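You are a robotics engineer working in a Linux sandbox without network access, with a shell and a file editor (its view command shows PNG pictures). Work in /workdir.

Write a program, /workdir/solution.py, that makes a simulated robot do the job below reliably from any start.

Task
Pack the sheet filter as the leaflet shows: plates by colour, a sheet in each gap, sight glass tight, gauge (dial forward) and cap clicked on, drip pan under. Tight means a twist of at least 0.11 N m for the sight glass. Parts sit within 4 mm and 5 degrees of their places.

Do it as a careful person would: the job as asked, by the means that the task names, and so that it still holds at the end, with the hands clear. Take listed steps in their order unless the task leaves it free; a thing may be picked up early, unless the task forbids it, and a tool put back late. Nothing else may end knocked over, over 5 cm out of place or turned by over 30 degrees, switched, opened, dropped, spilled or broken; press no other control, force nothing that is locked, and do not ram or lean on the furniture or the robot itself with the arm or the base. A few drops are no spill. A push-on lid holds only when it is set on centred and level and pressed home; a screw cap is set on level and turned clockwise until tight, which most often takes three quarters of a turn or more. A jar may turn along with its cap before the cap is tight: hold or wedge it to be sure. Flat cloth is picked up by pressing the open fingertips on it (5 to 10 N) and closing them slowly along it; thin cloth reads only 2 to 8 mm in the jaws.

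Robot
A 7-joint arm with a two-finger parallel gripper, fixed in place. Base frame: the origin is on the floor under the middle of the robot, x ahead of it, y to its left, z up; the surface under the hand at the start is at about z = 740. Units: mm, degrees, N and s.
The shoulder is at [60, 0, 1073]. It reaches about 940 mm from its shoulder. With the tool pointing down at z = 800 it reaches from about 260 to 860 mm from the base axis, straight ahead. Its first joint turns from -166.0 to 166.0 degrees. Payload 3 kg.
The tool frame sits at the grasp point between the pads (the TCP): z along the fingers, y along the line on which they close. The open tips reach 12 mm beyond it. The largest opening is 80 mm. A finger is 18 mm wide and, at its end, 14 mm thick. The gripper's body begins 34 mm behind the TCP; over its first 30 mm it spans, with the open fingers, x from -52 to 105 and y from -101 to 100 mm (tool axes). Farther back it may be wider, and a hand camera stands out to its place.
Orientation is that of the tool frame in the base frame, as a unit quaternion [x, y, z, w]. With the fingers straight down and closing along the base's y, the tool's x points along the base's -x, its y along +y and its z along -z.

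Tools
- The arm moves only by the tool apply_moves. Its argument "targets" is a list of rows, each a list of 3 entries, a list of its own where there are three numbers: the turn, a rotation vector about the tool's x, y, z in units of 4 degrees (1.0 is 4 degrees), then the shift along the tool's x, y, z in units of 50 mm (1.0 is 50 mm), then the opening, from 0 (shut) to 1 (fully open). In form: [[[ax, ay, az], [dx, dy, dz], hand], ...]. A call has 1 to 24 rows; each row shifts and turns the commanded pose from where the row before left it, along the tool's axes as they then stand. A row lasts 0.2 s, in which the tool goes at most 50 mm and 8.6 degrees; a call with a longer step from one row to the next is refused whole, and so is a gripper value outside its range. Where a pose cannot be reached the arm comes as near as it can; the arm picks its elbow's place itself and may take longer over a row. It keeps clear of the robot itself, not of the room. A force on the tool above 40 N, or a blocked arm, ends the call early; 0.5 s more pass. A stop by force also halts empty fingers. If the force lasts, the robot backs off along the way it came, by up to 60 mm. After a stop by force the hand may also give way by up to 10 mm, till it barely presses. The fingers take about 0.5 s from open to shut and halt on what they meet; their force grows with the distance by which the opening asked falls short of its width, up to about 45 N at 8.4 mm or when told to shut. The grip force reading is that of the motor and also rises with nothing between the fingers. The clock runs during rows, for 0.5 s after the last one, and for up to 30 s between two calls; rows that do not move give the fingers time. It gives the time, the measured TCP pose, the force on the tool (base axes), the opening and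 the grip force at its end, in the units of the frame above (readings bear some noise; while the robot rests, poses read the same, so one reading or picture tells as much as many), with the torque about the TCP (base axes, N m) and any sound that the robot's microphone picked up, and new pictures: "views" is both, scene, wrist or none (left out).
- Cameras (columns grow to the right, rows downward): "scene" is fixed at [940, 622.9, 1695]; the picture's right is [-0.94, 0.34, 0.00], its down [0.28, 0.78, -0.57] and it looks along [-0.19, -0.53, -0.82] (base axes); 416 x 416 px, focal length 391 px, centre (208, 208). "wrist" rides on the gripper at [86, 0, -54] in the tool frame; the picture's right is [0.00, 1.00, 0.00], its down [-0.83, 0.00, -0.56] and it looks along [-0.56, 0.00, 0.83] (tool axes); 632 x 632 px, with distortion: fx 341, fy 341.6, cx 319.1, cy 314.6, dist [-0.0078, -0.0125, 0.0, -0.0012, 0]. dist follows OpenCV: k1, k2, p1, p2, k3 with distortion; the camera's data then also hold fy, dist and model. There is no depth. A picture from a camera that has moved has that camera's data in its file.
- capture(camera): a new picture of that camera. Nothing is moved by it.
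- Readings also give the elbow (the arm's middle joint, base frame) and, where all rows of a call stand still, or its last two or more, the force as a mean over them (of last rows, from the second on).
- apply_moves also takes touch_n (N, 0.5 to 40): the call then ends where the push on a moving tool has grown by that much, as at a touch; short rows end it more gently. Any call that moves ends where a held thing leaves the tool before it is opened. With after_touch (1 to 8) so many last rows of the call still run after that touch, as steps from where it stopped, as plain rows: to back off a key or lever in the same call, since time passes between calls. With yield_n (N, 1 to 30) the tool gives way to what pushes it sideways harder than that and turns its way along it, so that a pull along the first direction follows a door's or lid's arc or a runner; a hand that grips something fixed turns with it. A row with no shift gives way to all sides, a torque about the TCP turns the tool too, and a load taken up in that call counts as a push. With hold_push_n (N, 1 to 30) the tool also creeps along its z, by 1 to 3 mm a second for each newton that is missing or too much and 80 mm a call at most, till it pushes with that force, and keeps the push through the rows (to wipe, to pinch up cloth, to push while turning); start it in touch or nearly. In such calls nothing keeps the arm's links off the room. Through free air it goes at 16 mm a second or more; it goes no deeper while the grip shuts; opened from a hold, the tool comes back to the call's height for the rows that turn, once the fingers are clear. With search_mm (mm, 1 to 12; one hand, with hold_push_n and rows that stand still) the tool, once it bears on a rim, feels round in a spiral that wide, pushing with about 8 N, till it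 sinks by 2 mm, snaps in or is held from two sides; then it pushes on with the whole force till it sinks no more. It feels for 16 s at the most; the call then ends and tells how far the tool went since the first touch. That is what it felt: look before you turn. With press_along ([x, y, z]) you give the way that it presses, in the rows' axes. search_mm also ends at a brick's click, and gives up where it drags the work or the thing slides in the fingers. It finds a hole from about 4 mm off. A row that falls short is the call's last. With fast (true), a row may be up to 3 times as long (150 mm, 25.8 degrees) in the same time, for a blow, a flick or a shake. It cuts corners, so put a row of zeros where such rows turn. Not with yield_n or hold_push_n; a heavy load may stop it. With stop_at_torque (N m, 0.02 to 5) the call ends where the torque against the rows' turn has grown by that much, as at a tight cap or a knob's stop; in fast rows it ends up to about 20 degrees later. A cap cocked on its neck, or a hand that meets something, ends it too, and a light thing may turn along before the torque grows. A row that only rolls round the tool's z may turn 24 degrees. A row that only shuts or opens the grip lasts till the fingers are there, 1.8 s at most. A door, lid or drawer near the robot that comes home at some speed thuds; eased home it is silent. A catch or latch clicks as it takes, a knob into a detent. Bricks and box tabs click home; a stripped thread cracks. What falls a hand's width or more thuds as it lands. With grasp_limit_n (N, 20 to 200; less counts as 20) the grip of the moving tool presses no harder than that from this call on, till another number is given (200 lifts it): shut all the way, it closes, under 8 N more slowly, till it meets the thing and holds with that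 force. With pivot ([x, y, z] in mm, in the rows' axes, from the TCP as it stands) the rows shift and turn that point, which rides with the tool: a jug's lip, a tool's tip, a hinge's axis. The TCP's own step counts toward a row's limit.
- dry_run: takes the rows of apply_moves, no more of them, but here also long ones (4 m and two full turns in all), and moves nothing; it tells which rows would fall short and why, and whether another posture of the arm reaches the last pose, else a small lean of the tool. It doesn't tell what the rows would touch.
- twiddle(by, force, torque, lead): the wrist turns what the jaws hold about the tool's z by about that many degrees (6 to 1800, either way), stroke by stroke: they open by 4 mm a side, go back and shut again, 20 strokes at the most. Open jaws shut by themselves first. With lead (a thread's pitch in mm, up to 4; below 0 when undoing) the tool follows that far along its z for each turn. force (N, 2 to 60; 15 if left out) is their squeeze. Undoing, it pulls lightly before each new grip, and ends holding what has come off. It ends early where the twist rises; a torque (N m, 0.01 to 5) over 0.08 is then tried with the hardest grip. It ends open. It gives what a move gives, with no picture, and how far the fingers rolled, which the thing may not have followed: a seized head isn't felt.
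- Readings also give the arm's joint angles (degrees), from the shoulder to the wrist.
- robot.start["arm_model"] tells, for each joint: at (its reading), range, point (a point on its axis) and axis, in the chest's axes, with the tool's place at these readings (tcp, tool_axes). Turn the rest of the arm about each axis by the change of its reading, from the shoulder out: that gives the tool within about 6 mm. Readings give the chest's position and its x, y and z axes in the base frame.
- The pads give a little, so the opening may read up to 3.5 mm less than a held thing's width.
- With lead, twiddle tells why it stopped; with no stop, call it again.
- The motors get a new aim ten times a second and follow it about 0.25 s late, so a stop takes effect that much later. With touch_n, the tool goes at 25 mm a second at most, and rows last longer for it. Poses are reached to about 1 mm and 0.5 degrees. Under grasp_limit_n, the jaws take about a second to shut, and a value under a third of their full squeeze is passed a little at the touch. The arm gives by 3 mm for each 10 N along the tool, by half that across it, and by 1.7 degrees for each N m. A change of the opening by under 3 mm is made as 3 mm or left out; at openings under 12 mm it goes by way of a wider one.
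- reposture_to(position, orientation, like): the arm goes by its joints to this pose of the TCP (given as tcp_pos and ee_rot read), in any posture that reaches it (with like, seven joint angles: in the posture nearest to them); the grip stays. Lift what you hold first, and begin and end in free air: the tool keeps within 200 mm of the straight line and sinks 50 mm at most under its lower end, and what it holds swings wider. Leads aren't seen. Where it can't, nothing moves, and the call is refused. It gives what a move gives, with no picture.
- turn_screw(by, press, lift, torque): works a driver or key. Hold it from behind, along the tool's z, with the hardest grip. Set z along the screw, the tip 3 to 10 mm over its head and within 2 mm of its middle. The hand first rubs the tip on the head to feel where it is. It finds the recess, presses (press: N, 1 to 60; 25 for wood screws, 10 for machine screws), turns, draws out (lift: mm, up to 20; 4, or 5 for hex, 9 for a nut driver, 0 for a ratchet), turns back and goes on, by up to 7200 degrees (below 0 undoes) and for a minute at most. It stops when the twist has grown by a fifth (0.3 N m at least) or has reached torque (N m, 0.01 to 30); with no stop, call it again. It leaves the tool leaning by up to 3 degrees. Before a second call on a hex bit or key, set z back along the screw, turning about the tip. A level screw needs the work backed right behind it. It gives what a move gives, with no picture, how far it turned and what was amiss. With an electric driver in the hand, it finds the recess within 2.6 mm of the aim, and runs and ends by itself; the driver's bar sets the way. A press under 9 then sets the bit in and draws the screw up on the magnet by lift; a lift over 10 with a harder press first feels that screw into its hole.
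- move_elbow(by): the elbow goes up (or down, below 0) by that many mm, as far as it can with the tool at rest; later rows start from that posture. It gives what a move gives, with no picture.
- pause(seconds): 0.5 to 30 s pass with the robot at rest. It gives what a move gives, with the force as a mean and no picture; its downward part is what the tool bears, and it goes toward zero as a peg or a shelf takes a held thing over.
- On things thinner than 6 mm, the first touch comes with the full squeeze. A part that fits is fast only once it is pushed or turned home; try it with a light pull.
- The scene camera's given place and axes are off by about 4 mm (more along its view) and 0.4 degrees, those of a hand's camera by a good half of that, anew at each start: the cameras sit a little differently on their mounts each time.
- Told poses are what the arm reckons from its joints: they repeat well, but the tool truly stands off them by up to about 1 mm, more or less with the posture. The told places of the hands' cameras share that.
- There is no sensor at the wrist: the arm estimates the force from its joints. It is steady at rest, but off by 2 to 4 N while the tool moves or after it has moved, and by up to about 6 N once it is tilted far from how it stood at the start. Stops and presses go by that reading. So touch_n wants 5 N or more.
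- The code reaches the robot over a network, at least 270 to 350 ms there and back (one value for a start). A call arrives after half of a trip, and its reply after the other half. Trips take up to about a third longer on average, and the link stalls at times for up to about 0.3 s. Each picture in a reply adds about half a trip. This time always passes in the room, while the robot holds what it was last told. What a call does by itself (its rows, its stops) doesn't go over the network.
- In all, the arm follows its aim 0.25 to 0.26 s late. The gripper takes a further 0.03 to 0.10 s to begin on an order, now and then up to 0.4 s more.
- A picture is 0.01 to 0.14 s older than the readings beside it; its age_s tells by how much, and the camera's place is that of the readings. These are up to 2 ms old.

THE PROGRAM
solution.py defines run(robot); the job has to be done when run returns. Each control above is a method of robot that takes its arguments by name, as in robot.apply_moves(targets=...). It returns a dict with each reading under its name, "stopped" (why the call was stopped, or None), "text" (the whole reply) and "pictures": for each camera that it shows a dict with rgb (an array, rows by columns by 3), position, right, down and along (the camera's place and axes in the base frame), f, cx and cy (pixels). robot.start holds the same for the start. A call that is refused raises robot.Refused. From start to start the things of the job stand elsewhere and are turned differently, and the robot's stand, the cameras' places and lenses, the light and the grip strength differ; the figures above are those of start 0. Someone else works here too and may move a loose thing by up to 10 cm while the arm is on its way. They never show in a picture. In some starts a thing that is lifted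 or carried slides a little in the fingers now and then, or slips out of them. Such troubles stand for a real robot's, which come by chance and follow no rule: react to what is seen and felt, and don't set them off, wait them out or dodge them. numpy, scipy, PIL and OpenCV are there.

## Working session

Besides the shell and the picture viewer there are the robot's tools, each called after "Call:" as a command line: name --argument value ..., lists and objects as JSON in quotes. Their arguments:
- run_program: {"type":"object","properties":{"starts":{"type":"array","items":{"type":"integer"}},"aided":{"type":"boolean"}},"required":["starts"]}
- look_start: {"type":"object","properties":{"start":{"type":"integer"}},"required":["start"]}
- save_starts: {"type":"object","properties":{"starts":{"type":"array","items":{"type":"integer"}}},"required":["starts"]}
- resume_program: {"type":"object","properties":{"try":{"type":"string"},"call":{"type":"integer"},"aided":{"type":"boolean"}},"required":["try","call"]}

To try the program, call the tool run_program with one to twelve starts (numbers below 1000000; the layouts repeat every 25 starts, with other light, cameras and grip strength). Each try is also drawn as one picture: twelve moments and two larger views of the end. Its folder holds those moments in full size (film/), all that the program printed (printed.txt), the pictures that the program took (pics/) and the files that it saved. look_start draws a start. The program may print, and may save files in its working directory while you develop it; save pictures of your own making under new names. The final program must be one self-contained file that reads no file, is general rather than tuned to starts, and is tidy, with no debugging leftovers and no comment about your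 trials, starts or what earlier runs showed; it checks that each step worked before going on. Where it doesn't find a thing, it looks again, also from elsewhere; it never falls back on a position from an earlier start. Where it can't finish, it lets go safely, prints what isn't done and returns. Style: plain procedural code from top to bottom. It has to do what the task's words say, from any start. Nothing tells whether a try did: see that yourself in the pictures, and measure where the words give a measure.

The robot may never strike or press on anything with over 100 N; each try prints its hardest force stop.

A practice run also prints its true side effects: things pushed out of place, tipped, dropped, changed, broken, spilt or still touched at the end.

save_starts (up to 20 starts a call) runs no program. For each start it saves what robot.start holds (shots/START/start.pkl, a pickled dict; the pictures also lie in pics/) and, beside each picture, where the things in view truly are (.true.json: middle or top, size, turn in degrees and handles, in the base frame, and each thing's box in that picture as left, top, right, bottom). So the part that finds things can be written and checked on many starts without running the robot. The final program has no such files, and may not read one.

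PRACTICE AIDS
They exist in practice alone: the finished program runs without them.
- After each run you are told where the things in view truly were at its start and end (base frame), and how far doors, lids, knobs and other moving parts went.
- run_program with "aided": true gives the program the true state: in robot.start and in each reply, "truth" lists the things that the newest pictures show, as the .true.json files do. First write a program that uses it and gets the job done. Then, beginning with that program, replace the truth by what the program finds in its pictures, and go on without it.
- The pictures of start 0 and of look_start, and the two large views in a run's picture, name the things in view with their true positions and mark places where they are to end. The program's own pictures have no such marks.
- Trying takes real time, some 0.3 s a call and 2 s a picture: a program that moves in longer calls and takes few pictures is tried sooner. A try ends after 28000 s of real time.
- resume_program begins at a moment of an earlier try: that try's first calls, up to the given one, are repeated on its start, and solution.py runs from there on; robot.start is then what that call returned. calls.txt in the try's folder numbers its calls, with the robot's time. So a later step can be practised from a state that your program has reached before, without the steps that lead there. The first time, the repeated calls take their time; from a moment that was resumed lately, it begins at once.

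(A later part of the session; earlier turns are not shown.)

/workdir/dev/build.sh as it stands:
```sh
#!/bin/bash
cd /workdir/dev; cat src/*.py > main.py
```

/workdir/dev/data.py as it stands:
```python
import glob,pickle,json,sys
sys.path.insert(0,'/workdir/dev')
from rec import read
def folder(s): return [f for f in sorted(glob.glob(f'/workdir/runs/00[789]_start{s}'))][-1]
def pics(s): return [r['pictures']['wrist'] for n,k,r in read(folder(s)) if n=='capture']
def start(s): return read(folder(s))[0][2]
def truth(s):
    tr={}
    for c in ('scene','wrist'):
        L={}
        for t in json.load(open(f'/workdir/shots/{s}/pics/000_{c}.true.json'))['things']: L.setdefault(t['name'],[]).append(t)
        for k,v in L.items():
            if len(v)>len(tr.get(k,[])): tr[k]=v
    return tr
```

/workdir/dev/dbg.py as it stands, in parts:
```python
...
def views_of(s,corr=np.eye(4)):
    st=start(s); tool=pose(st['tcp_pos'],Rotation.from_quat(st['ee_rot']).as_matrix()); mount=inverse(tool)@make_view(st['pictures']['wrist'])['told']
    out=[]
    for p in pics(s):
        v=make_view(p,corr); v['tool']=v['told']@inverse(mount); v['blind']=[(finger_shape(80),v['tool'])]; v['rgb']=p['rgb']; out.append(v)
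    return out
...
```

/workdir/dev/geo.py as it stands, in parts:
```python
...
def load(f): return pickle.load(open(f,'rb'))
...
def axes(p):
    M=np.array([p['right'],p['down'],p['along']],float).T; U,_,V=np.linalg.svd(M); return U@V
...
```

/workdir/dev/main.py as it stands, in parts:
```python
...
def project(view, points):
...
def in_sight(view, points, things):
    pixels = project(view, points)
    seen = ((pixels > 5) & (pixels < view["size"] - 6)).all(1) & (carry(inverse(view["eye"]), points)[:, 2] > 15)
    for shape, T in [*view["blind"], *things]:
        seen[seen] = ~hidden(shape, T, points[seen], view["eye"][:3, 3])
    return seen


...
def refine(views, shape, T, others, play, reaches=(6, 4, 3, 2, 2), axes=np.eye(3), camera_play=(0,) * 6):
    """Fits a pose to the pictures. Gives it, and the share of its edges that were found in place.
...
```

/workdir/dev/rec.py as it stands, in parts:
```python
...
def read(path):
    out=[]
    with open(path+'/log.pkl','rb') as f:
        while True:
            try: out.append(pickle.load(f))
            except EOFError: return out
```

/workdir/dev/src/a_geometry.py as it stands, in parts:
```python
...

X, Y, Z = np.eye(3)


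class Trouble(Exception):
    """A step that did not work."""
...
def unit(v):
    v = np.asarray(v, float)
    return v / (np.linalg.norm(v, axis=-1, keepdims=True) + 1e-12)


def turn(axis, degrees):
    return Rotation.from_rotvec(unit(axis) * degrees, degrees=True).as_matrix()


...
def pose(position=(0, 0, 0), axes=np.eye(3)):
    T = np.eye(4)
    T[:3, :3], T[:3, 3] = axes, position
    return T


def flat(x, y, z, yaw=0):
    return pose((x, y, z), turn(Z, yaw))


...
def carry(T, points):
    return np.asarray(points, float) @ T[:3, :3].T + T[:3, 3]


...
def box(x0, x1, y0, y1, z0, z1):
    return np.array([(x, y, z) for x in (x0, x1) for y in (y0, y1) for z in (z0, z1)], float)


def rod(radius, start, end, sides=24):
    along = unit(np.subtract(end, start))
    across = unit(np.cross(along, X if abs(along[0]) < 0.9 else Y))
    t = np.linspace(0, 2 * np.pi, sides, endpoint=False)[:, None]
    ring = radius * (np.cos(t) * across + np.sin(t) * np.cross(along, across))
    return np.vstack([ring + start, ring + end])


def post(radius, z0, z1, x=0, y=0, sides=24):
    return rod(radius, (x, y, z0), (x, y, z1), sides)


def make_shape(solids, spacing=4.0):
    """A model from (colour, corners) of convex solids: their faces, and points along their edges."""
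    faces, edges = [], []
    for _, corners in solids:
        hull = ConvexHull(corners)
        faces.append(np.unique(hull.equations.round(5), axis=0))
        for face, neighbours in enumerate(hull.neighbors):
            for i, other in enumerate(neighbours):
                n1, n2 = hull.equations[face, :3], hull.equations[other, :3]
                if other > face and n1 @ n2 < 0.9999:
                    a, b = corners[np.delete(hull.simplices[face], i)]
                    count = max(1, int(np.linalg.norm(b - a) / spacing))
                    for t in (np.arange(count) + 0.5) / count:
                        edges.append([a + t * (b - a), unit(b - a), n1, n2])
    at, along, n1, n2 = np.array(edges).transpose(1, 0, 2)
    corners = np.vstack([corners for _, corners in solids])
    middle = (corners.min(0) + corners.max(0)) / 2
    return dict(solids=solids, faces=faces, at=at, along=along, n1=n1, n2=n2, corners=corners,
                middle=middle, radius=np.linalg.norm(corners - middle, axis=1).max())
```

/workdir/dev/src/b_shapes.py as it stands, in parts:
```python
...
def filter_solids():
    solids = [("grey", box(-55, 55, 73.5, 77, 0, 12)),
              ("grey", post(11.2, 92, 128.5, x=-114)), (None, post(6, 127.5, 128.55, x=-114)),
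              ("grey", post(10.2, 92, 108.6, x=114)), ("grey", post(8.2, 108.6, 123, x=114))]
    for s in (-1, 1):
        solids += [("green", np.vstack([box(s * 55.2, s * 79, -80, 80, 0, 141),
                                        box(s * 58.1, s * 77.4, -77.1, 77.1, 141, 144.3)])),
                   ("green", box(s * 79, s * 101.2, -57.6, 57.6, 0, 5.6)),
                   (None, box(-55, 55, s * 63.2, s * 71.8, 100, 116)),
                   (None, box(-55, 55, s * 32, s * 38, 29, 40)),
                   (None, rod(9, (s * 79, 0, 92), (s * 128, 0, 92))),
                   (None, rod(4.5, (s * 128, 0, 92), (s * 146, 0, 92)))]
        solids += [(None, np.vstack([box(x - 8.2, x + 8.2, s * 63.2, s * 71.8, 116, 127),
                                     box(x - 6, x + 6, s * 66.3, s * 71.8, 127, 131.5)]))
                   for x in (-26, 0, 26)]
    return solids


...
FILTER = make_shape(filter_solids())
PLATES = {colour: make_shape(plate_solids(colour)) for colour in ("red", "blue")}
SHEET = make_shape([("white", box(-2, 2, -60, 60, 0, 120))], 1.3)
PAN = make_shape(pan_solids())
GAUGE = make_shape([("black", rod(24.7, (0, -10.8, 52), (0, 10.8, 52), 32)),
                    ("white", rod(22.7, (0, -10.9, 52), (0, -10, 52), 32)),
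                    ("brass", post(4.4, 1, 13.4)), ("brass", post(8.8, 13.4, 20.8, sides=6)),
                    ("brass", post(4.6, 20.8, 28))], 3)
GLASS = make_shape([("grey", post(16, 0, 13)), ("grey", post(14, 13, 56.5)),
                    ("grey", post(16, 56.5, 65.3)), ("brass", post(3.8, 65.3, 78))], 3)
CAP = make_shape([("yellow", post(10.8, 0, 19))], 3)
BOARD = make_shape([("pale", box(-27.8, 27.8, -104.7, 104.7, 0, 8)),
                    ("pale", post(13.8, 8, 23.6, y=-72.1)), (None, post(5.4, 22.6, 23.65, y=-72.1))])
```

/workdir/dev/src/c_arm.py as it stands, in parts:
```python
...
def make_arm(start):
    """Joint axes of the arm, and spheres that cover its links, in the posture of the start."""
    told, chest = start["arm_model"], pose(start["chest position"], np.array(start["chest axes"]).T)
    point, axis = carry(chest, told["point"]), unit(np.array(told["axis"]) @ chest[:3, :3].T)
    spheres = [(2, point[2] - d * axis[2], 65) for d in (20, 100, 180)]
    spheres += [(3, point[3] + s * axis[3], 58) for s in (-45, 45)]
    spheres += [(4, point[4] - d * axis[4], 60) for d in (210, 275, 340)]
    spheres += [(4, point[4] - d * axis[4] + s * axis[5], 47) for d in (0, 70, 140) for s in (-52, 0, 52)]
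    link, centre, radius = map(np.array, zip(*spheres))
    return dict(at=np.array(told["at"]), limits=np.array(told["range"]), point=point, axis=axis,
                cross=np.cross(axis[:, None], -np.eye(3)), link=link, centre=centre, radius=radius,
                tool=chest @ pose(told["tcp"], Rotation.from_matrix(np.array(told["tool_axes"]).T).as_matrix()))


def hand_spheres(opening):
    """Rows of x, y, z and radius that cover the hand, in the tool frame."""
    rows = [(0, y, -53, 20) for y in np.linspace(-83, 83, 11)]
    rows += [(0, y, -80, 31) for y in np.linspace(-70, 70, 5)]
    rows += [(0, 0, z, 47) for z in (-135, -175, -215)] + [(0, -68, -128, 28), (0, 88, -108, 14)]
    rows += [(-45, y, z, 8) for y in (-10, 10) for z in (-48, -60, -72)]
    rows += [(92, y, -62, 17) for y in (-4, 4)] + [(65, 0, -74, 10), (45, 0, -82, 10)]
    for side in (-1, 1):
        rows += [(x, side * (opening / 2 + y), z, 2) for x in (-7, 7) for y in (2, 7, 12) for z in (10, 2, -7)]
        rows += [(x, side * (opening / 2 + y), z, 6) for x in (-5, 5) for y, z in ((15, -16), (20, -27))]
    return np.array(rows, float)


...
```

View /workdir/view/a.png

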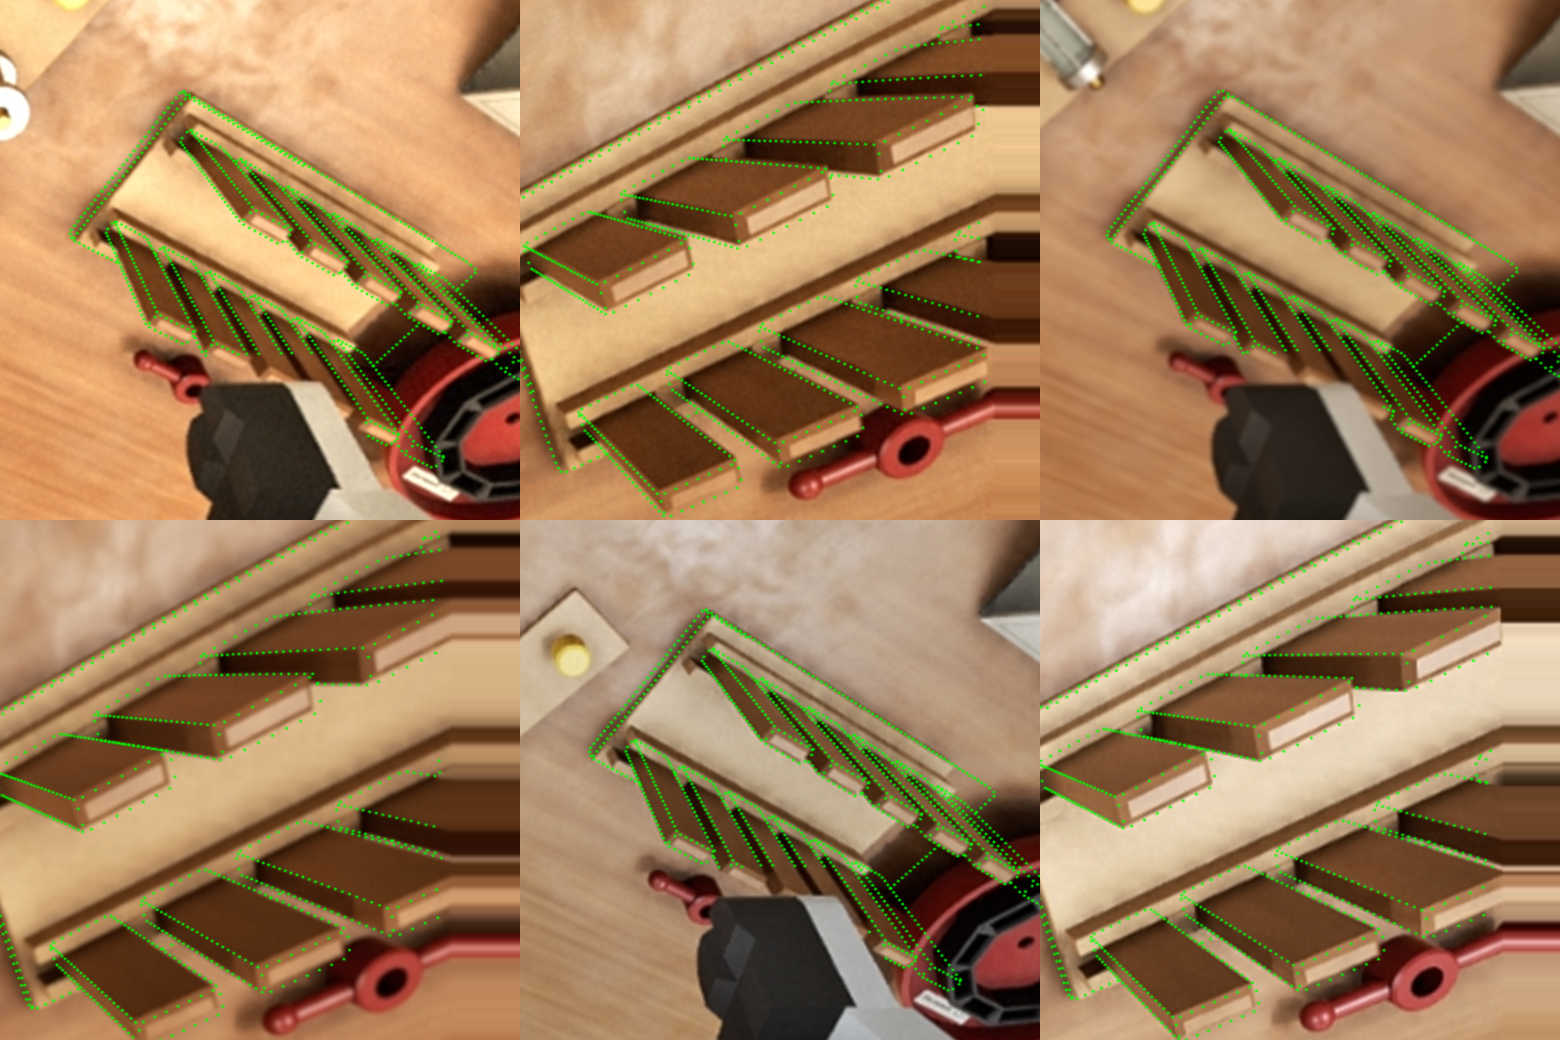

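```bash
cd /workdir; python3 - <<'E'
p='dev/src/a_geometry.py'; s=open(p).read()
i=s.index('def make_shape')
s=s[:i]+'''def make_shape(solids, spacing=4.0):
    """A model from (colour, corners) of convex solids: their faces, points on their edges, and coloured spots."""
    dice, faces, edges, spots = np.random.default_rng(0), [], [], []
    for colour, corners in solids:
        hull = ConvexHull(corners)
        faces.append(np.unique(hull.equations.round(5), axis=0))
        for face, neighbours in enumerate(hull.neighbors):
            for i, other in enumerate(neighbours):
                n1, n2 = hull.equations[face, :3], hull.equations[other, :3]
                if other > face and n1 @ n2 < 0.9999:
                    a, b = corners[np.delete(hull.simplices[face], i)]
                    count = max(1, int(np.linalg.norm(b - a) / spacing))
                    for t in (np.arange(count) + 0.5) / count:
                        edges.append([a + t * (b - a), unit(b - a), n1, n2])
        triangles = corners[hull.simplices]
        area = np.linalg.norm(np.cross(*(triangles[:, 1:] - triangles[:, :1]).transpose(1, 0, 2)), axis=1)
        for face in dice.choice(len(area), int(hull.area ** 0.4) if colour else 0, p=area / area.sum()):
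            spots.append((colour, dice.dirichlet((1, 1, 1)) @ triangles[face], hull.equations[face, :3]))
    spots = [(colour, at, normal) for colour, at, normal in spots
             if at[2] + normal[2] > 0 and all((f[:, :3] @ (at + 0.05 * normal) + f[:, 3]).max() > 0 for f in faces)]
    at, along, n1, n2 = dice.permutation(np.array(edges)).transpose(1, 0, 2)
    corners = np.vstack([corners for _, corners in solids])
    middle = (corners.min(0) + corners.max(0)) / 2
    return dict(solids=solids, faces=faces, at=at, along=along, n1=n1, n2=n2, corners=corners, middle=middle,
                radius=np.linalg.norm(corners - middle, axis=1).max(),
                colours=np.array([COLOURS.index(spot[0]) for spot in spots], int),
                spots=np.array([spot[1] for spot in spots]), normals=np.array([spot[2] for spot in spots]))
'''
s=s.replace("X, Y, Z = np.eye(3)\n","X, Y, Z = np.eye(3)\nTABLE = 740.0\nCOLOURS = [\"green\", \"red\", \"blue\", \"grey\", \"black\", \"yellow\", \"brass\", \"pale\", \"brown\"]\n")
open(p,'w').write(s)
p='dev/src/b_shapes.py'; s=open(p).read()
s=s.replace('"white"','"grey"')
s=s.replace('("grey", post(10.2, 92, 108.6, x=114)), ("grey", post(8.2, 108.6, 123, x=114))]','("grey", post(10.2, 92, 108.6, x=114)), ("grey", post(6.6, 108.6, 124, x=114, y=-1.8))]')
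s=s.replace('solids = [("grey", box(-55, 55, 73.5, 77, 0, 12)),','solids = [(None, box(-55, 55, 73.5, 77, 0, 12)),')
s+='''LEAFLET = make_shape([("grey", np.array([(x, y, z) for x in (-210, 210)
                                         for y, z in ((-96.5, 0), (96.5, 0), (38, 265))]))], 8)
RACK = make_shape([("pale", box(-112, 112, -62, 62, 0, 10))]
                  + [("brown", box(x - 14, x + 14, y - 5, y + 5, 10, 110))
                     for x in range(-84, 85, 42) for y in (-40, 40)], 8)
'''
open(p,'w').write(s)
p='dev/src/c_arm.py'; s=open(p).read()
s=s.replace('''    spheres += [(4, point[4] - d * axis[4], 60) for d in (210, 275, 340)]
    spheres += [(4, point[4] - d * axis[4] + s * axis[5], 47) for d in (0, 70, 140) for s in (-52, 0, 52)]
''','''    spheres += [(4, point[4] - d * axis[4] + s * axis[5], r)
                for d, s, r in ((340, 0, 60), (275, 0, 60), (205, 12, 59), (145, 48, 51), (95, 72, 45), (45, 84, 45),
                                (0, 85, 48), (0, 40, 50), (0, -10, 50))]
''')
s=s.replace("for z in (-135, -175, -215)]","for z in (-135, -165, -195, -225)]")
open(p,'w').write(s)
E
cat > dev/src/g_search.py <<'E'


# ---------------------------------------------------------------- searching pictures

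def ramp(values, low, high):
    return np.clip((values - low) / (high - low), 0, 1)


def colour_maps(image):
    """How much each pixel looks like each colour. Hues and brightness are counted from those of the table's wood."""
    r, g, b = np.moveaxis(np.log(image + 3), 2, 0)
    wood = (np.abs(g - r + 0.35) < 0.25) & (np.abs(b - g + 0.35) < 0.27) & (r > 4.1)
    wood[len(image) * 2 // 3:] = False
    green, blue, light = [tone - (np.median(tone[wood]) if wood.mean() > 0.05 else usual)
                          for tone, usual in ((g - r, -0.28), (b - g, -0.33), (g, 4.9))]
    maps = dict(green=ramp(green, 0.26, 0.38) * ramp(blue, 0.42, 0.3),
                red=ramp(green, -0.03, -0.18) * ramp(blue - green, 0.25, 0.4),
                blue=ramp(blue, 0.36, 0.48) * ramp(green, 0.25, 0.4),
                grey=ramp(green + blue, 0.1, 0.28) * ramp(green, 0.45, 0.33) * ramp(light, -1.2, -0.7)
                * ramp(blue, -0.06, 0.04),
                yellow=ramp(green - blue, 0.15, 0.35) * ramp(light, -0.1, 0.2),
                brass=ramp(green - blue, 0.12, 0.35),
                pale=ramp(green, -0.02, 0.07) * ramp(green - blue, 0.0, 0.1) * ramp(light, -0.4, -0.1),
                brown=ramp(green, 0.0, -0.15) * ramp(light, -0.2, -0.6))
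    maps["black"] = ramp(light, -0.45, -0.85) * (1 - np.maximum.reduce([maps[c] for c in ("green", "red", "blue")]))
    return np.array([maps[colour] for colour in COLOURS], np.float32)


def edge_maps(image):
    """For twelve directions, how clearly an edge runs that way at or near each pixel."""
    dy, dx = np.gradient(image, axis=(0, 1))
    c, s = (dx * dx - dy * dy).sum(2), (2 * dx * dy).sum(2)
    square = np.hypot(c, s) + 1e-6
    strength = ramp(np.sqrt(square), 2.5, 9)
    agreement = [-(c * np.cos(t) + s * np.sin(t)) / square for t in np.arange(12) * np.pi / 6]
    return np.array([cv2.blur(cv2.dilate(np.float32(strength * ramp(a, 0.6, 0.93)), np.ones((3, 3))), (3, 3))
                     for a in agreement])


def prepare(view):
    """Adds to a view what searches need: its maps, and which pixels the hand leaves free."""
    if "free" not in view:
        free = np.ones((view["size"],) * 2, np.uint8)
        for shape, T in view["blind"]:
            for _, corners in shape["solids"]:
                cv2.fillConvexPoly(free, cv2.convexHull(project(view, carry(T, corners)).astype(np.int32)), 0)
        free[[0, -1]] = free[:, [0, -1]] = 0
        view.update(free=free, colours=colour_maps(view["image"]), edges=edge_maps(view["image"]))


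def read_maps(view, maps, layer, pixels, counted):
    """The sum of the maps' values at the counted pixels that are free, and their number."""
    column, row = np.moveaxis(np.clip(pixels + 0.5, 0, view["size"] - 1).astype(int), -1, 0)
    counted = counted & (view["free"][row, column] > 0)
    return np.array([(view[maps][layer, row, column] * counted).sum(1), counted.sum(1)])


def rate_poses(views, shape, axes, places):
    """How well colours and edges in the pictures agree with the thing, turned by axes, at each of the places."""
    colour, edge, most = 0, 0, 0
    spots, normals = shape["spots"] @ axes.T, shape["normals"] @ axes.T
    at, along, n1, n2 = [shape[key][:700] @ axes.T for key in ("at", "along", "n1", "n2")]
    for view in views:
        sight = unit(view["eye"][:3, 3] - places - axes @ shape["middle"])
        facing = sight @ normals.T > 0.15
        seen = read_maps(view, "colours", shape["colours"], project(view, places[:, None] + spots), facing)
        colour, most = colour + seen, np.maximum(most, seen[1] / (facing.sum(1) + 1))
        f1, f2 = sight @ n1.T, sight @ n2.T
        shown = (f1 * f2 < 0) | (((n1 * n2).sum(1) < 0.9) & (np.minimum(f1, f2) > 0.12))
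        some = np.flatnonzero(shown.mean(0) > 0.15)[:90]
        pixels = project(view, places[:, None] + at[some])
        run = project(view, places[:, None] + at[some] + along[some]) - pixels
        layer = np.round(np.arctan2(run[..., 1], run[..., 0]) * 12 / np.pi).astype(int) % 12
        edge = edge + read_maps(view, "edges", layer, pixels, shown[:, some])
    return colour[0] / (colour[1] + 2) * edge[0] / (edge[1] + 5) * ramp(most, 0.1, 0.5)


def colour_share(views, shape, T, others):
    """How much of the thing's surface in sight has the right colour."""
    points, normals, values = carry(T, shape["spots"]), shape["normals"] @ T[:3, :3].T, []
    for view in views:
        prepare(view)
        seen = (unit(view["eye"][:3, 3] - points) * normals).sum(1) > 0.15
        seen &= in_sight(view, points, [(shape, T), *others])
        column, row = np.round(project(view, points[seen])).astype(int).T
        values += list(view["colours"][shape["colours"][seen], row, column])
    return sum(values) / (len(values) + 2)


def propose(views, shape, rests, centre, reach, count):
    """The likeliest poses of a thing that lies in one of its rests, turned any way, within reach of a point."""
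    for view in views:
        prepare(view)
    step = max(5.0, shape["radius"] / 14)
    grid = np.mgrid[-reach:reach:step, -reach:reach:step, :1].reshape(3, -1).T
    grid = grid[np.linalg.norm(grid, axis=1) < reach] + (centre[0], centre[1], TABLE)
    found = []
    for rest, span in rests:
        middle = carry(rest, shape["middle"])
        tint = sum(read_maps(view, "colours", shape["colours"][0], project(view, grid[:, None] + middle[2] * Z + np.array(
            [(0, 0, 0), X, -X, Y, -Y]) * shape["radius"] * 0.4), True) for view in views)
        likely = grid[tint[0] > 0.25 * tint[1] + 0.1]
        for yaw in np.arange(0, span, np.degrees(1.5 * step / shape["radius"])) if len(likely) else ():
            T = flat(0, 0, 0, yaw) @ pose(-middle * (1, 1, 0)) @ rest
            rating = rate_poses(views, shape, T[:3, :3], likely + T[:3, 3])
            found += [(rating[k], pose(likely[k]) @ T) for k in np.argsort(-rating)[:count]]
    kept = []
    for rating, T in sorted(found, key=lambda pair: -pair[0]):
        probes = carry(T, shape["at"][:12])
        if len(kept) < count and all(np.linalg.norm(probes - other, axis=1).max() > 2.5 * step for _, other in kept):
            kept.append((T, probes))
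    return [T for T, _ in kept]


def search(views, shape, rests, centre, reach, others, play, count=12):
    """Fitted poses of a thing, with how well they fit, the best first."""
    found = []
    for T in propose(views, shape, rests, centre, reach, count):
        T, share = refine(views, shape, T, others, play, (5, 4, 3, 2, 2))
        found.append((share * colour_share(views, shape, T, others), T))
    return sorted(found, key=lambda pair: -pair[0])
E
dev/build.sh
cat > /tmp/t.py <<'E'
import sys,time; sys.path.insert(0,'/workdir/dev')
from dbg import *
F=pickle.load(open('dev/frames2.pkl','rb'))
pal=np.array([(0,160,0),(0,0,255),(255,0,0),(255,255,255),(255,0,255),(0,255,255),(0,140,255),(120,160,160),(0,50,100)],float)
ims=[]
for s,i in ((0,3),(0,4),(0,5),(23,3),(23,4),(23,5),(2,3),(2,4),(16,5),(20,4),(13,4),(6,4)):
    v=views_of(s,F[s][1])[i]; prepare(v); C=v['colours']*np.array([1,1,1,1,1,1.1,.9,.8,.7])[:,None,None]
    im=(pal[C.argmax(0)]*np.clip(C.max(0),0,1)[...,None]*(v['free'][...,None]*.7+.3)).astype(np.uint8); ims.append(cv2.resize(im,(400,400),interpolation=cv2.INTER_AREA))
grid(ims,4,'view/a.png'); print([len(x['spots']) for x in (FILTER,PLATES['red'],SHEET,PAN,GAUGE,GLASS,CAP,BOARD,LEAFLET,RACK)])
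E
python3 /tmp/t.py
```

```text
[234, 83, 61, 72, 61, 61, 16, 49, 141, 388]
```

View /workdir/view/a.png

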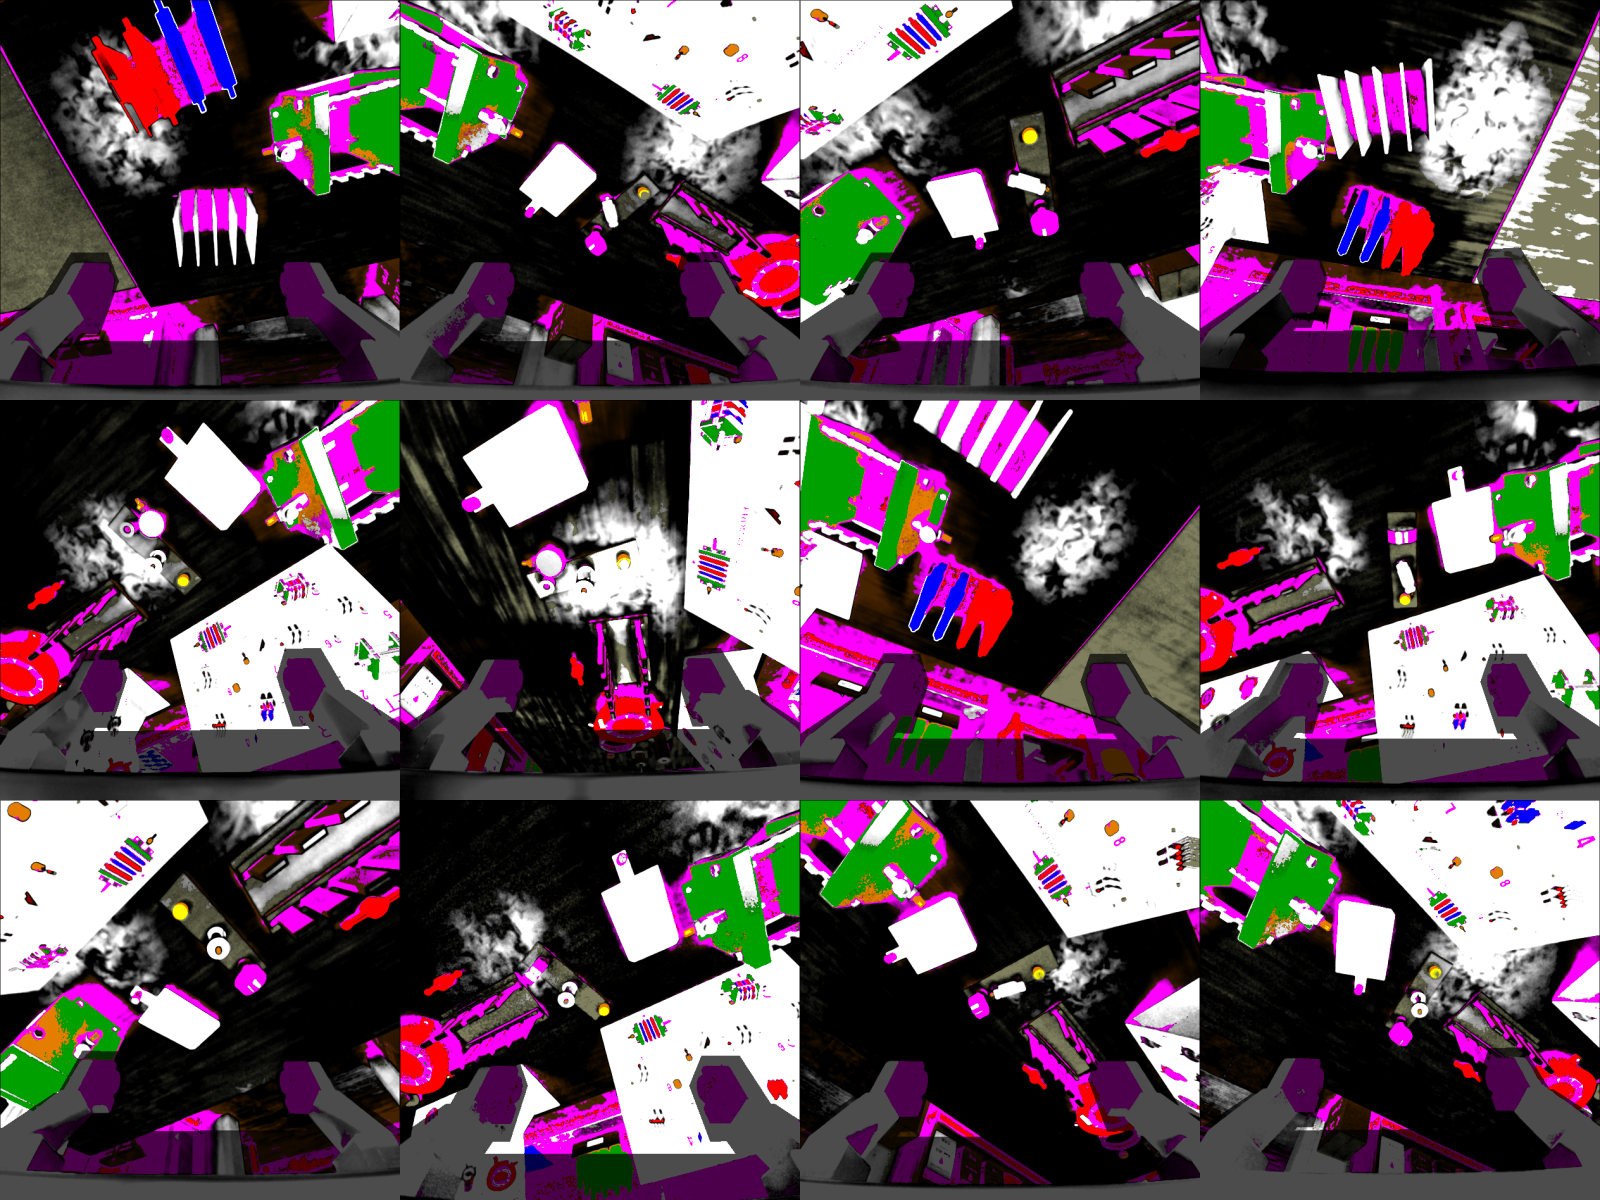

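```bash
cd /workdir; python3 - <<'E'
p='dev/src/a_geometry.py'; s=open(p).read()
s=s.replace('"grey", "black"','"grey", "white", "black"')
open(p,'w').write(s)
p='dev/src/b_shapes.py'; s=open(p).read()
s=s.replace('("grey", rod(22.7','("white", rod(22.7')
s=s.replace('''    solids = [(None, box(-55, 55, 73.5, 77, 0, 12)),
              ("grey", post(11.2, 92, 128.5, x=-114)), (None, post(6, 127.5, 128.55, x=-114)),
              ("grey", post(10.2, 92, 108.6, x=114)), ("grey", post(6.6, 108.6, 124, x=114, y=-1.8))]''','''    solids = [(None, box(-55, 55, 73.5, 77, 0, 12)),
              (None, post(11.2, 92, 128.5, x=-114)), (None, post(6, 127.5, 128.55, x=-114)),
              (None, post(10.2, 92, 108.6, x=114)), (None, post(6.6, 108.6, 124, x=114, y=-1.8))]''')
open(p,'w').write(s)
p='dev/src/g_search.py'; s=open(p).read()
s=s.replace('''    maps["black"] = ramp(light, -0.45, -0.85) * (1 - np.maximum.reduce([maps[c] for c in ("green", "red", "blue")]))
''','''    maps["white"] = maps["grey"] * ramp(light, -0.45, -0.1)
    maps["black"] = (ramp(light - 0.45 * maps["grey"], -0.55, -0.9)
                     * (1 - np.maximum.reduce([maps[c] for c in ("green", "red", "blue")])))
''')
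open(p,'w').write(s)
E
cat > dev/src/h_kinds.py <<'E'


def resting(shape, height, *turns):
    """The thing turned by (axis, degrees) in that order, with its middle at a height above the origin."""
    axes = np.eye(3)
    for axis, degrees in turns:
        axes = turn(axis, degrees) @ axes
    return pose(height * Z, axes) @ pose(-shape["middle"])


LEVEL, LOOSE = (6, 6, 0.5, 0.1, 0.1, 6), (6, 6, 6, 6, 6, 12)
KINDS = dict(
    filter=dict(shape=FILTER, rests=[(pose(), 360)], play=(20, 20, 0, 0, 0, 10)),
    leaflet=dict(shape=LEAFLET, rests=[(pose(), 360)], play=(20, 20, 0, 0, 0, 10)),
    rack=dict(shape=RACK, rests=[(pose(), 180)], play=LEVEL),
    board=dict(shape=BOARD, rests=[(pose(), 360)], play=LEVEL),
    red=dict(shape=PLATES["red"], rests=[(pose(10 * Z), 180)], play=LEVEL),
    blue=dict(shape=PLATES["blue"], rests=[(pose(10 * Z), 180)], play=LEVEL),
    sheet=dict(shape=SHEET, rests=[(pose(10 * Z), 180)], play=LEVEL),
    pan=dict(shape=PAN, rests=[(pose(), 360)], play=LEVEL),
    cap=dict(shape=CAP, rests=[(pose(7 * Z), 1)], play=(6, 6, 4, 0.1, 0.1, 0)),
    gauge=dict(shape=GAUGE, play=LOOSE, rests=[(pose(12 * Z), 360)]
               + [(resting(GAUGE, 15, (X, 90 * s)), 360) for s in (1, -1)]
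               + [(resting(GAUGE, 24, (Y, 100 * s)), 360) for s in (1, -1)]),
    glass=dict(shape=GLASS, play=LOOSE, rests=[(pose(7 * Z), 1), (resting(GLASS, 22, (X, 90)), 360),
                                               (resting(GLASS, 34, (X, 70)), 360)]))
E
dev/build.sh
cat > /tmp/t.py <<'E'
import sys,time; sys.path.insert(0,'/workdir/dev')
from dbg import *
from multiprocessing import Pool
F=pickle.load(open('dev/frames2.pkl','rb'))
names=dict(leaflet='leaflet',board='fittings board',red='inlet plate',blue='outlet plate',sheet='filter sheet',pan='drip pan',cap='vent cap',gauge='pressure gauge',glass='sight glass',rack='x')
def one(s):
    cv2.setNumThreads(1)
    T,c=F[s]; V=views_of(s,c); tr=truth(s); th={'filter':(FILTER,T)}; out=[]
    for k,n in (('leaflet',1),('rack',1),('red',2),('blue',2),('sheet',5),('pan',1),('cap',1),('gauge',1),('glass',1),('board',1)):
        t=time.time(); K=KINDS[k]; inlet=k in('red','blue','sheet')
        vs=[V[0],V[1],V[2],V[3]] if inlet else V[4:] if k!='leaflet' else V[:5]
        R=search(vs,K['shape'],K['rests'],carry(T,(-280,0,0) if inlet else (330 if k!='rack' else 520,0,0)),330,list(th.values()),K['play'],8+4*n)
        got=[]
        for q,P in R:
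            m=carry(P,K['shape']['middle'])
            if all(np.linalg.norm(m-g[1])>25 for g in got): got.append((q,m,P))
        for i,g in enumerate(got[:n]): th[k+str(i)]=(K['shape'],g[2])
        e=[min([np.linalg.norm(g[1]-x['centre']) for x in tr.get(names[k],[])],default=-1) for g in got[:n]]
        out.append(f"{k} {'/'.join('%.2f'%g[0] for g in got[:n+1])} e{max(e,default=-2):.0f} {time.time()-t:.0f}s")
    return s,out,{k:v[1] for k,v in th.items()}
if __name__=='__main__':
    A={}
    with Pool(2) as p:
        for s,out,th in p.imap(one,range(25)): print(s,' | '.join(out),flush=True); A[s]=th
    pickle.dump(A,open('dev/found.pkl','wb'))
E
OMP_NUM_THREADS=1 OPENBLAS_NUM_THREADS=1 python3 /tmp/t.py
```

```text
< truncated: earlier output is in /tmp/bash_jobs.1000/c9b68403758c/stdout >

9 leaflet 0.67/0.36 e-1 4s | rack 0.42/0.32 e-1 1s | red 0.57/0.53/0.16 e1 2s | blue 0.61/0.59/0.28 e0 2s | sheet 0.73/0.56/0.48/0.43/0.38/0.37 e30 7s | pan 0.79/0.71 e0 6s | cap 0.00 e238 0s | gauge 0.41/0.34 e353 6s | glass 0.00/0.00 e276 15s | board 0.18/0.17 e229 1s
10 leaflet 0.36/0.35 e76 3s | rack 0.32/0.30 e-1 1s | red 0.80/0.60/0.36 e1 2s | blue 0.42/0.35/0.10 e2 1s | sheet 0.69/0.55/0.52/0.47/0.44 e7 7s | pan 0.74/0.73 e412 6s | cap 0.51 e2 0s | gauge 0.74/0.60 e422 9s | glass 0.66/0.58 e382 13s | board 0.35/0.25 e-1 1s
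11 leaflet 0.33/0.31 e11 3s | rack 0.20/0.14 e-1 1s | red 0.67/0.45/0.21 e0 2s | blue 0.67/0.62/0.19 e0 2s | sheet 0.66/0.65/0.64/0.55/0.38/0.25 e6 7s | pan 0.80/0.41 e0 5s | cap 0.40 e2 0s | gauge 0.58/0.34 e4 10s | glass 0.52/0.51 e357 14s | board 0.43/0.24 e-1 1s
12 leaflet 0.47/0.38 e1 3s | rack 0.19/0.18 e-1 1s | red 0.71/0.45/0.31 e1 1s | blue 0.76/0.59/0.19 e1 2s | sheet 0.60/0.45/0.44/0.44/0.36/0.35 e28 7s | pan 0.72/0.35 e1 5s | cap 0.49 e2 0s | gauge 0.61/0.20 e1 11s | glass 0.38/0.34 e414 13s | board 0.30/0.21 e-1 1s
13 leaflet 0.45/0.30 e10 3s | rack 0.42/0.38 e-1 2s | red 0.48/0.44/0.18 e1 2s | blue 0.73/0.64/0.26 e1 2s | sheet 0.54/0.52/0.52/0.46/0.44/0.37 e16 6s | pan 0.72/0.65 e1 4s | cap 0.49 e1 0s | gauge 0.66/0.34 e2 10s | glass 0.49/0.00 e325 10s | board 0.28/0.00 e-1 2s
14 leaflet 0.49/0.40 e-1 4s | rack 0.24/0.23 e-1 1s | red 0.59/0.22 e29 2s | blue 0.70/0.68/0.18 e1 2s | sheet 0.79/0.63/0.60/0.52/0.47/0.43 e18 6s | pan 0.75/0.45 e1 6s | cap 0.48 e1 0s | gauge 0.52/0.40 e3 10s | glass 0.44/0.00 e2 15s | board 0.50/0.22 e-1 2s
15 leaflet 0.70/0.35 e1 3s | rack 0.35/0.30 e-1 1s | red 0.58/0.23/0.14 e27 1s | blue 0.72/0.70/0.18 e1 2s | sheet 0.69/0.64/0.63/0.61/0.55/0.31 e2 6s | pan 0.72/0.62 e1 6s | cap 0.58 e2 0s | gauge 0.44/0.22 e352 10s | glass 0.67/0.55 e335 14s | board 0.30/0.29 e228 2s
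16 leaflet 0.45/0.42 e7 4s | rack 0.15/0.10 e-1 1s | red 0.63/0.50/0.22 e1 2s | blue 0.64/0.55 e1 2s | sheet 0.58/0.57/0.57/0.57/0.52/0.33 e27 7s | pan 0.76/0.70 e1 7s | cap 0.37 e1 0s | gauge 0.30/0.29 e323 10s | glass 0.52/0.00 e1 16s | board 0.15/0.15 e80 1s
17 leaflet 0.71/0.34 e1 3s | rack 0.28/0.25 e-1 1s | red 0.62/0.20/0.16 e25 1s | blue 0.71/0.66/0.14 e0 2s | sheet 0.65/0.63/0.57/0.54/0.50/0.49 e50 6s | pan 0.73/0.49 e1 5s | cap 0.52 e2 0s | gauge 0.39/0.33 e327 10s | glass 0.70/0.55 e292 14s | board 0.31/0.30 e-1 2s
18 leaflet 0.48/0.36 e5 3s | rack 0.20/0.20 e-1 1s | red 0.70/0.56/0.28 e2 1s | blue 0.76/0.58 e1 2s | sheet 0.63/0.62/0.61/0.60/0.60/0.43 e1 8s | pan 0.72/0.70 e263 7s | cap 0.44 e2 0s | gauge 0.54/0.00 e1 10s | glass 0.47/0.00 e1 17s | board 0.23/0.21 e-1 1s
19 leaflet 0.35/0.30 e190 4s | rack 0.35/0.28 e-1 1s | red 0.63/0.36/0.36 e34 2s | blue 0.62/0.57/0.21 e1 2s | sheet 0.73/0.68/0.59/0.58/0.54/0.47 e26 6s | pan 0.72/0.49 e1 7s | cap 0.40 e1 0s | gauge 0.71/0.39 e2 10s | glass 0.65/0.42 e334 19s | board 0.38/0.30 e-1 1s
20 leaflet 0.65/0.34 e-1 4s | rack 0.43/0.32 e-1 2s | red 0.48/0.44 e2 2s | blue 0.71/0.56/0.27 e1 2s | sheet 0.60/0.57/0.56/0.55/0.54/0.53 e66 7s | pan 0.78/0.67 e1 5s | cap 0.50 e1 0s | gauge 0.31/0.31 e390 6s | glass 0.00/0.00 e295 15s | board 0.35/0.28 e-1 3s
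21 leaflet 0.60/0.38 e-1 3s | rack 0.30/0.28 e-1 1s | red 0.55/0.19/0.15 e25 1s | blue 0.70/0.68/0.21 e1 2s | sheet 0.80/0.54/0.53/0.48/0.47 e3 6s | pan 0.72/0.61 e1 5s | cap 0.57 e1 0s | gauge 0.54/0.43 e2 10s | glass 0.54/0.39 e344 13s | board 0.33/0.29 e-1 2s
22 leaflet 0.63/0.33 e-1 3s | rack 0.16/0.14 e-1 1s | red 0.57/0.23/0.16 e31 1s | blue 0.69/0.68/0.20 e1 2s | sheet 0.71/0.67/0.63/0.45/0.40/0.34 e19 7s | pan 0.69/0.65 e1 6s | cap 0.44 e1 0s | gauge 0.30/0.30 e252 9s | glass 0.47/0.45 e344 14s | board 0.14/0.14 e-1 1s
23 leaflet 0.43/0.42 e-1 4s | rack 0.42/0.27 e-1 1s | red 0.54/0.48/0.24 e1 2s | blue 0.65/0.64/0.29 e1 2s | sheet 0.64/0.63/0.61/0.56/0.51/0.20 e1 10s | pan 0.75/0.68 e317 7s | cap 0.20 e6 0s | gauge 0.71/0.33 e2 7s | glass 0.00/0.00 e378 19s | board 0.24/0.09 e-1 2s
Still running in the background as job /tmp/bash_jobs.1000/c9b68403758c (pid 2740).
```

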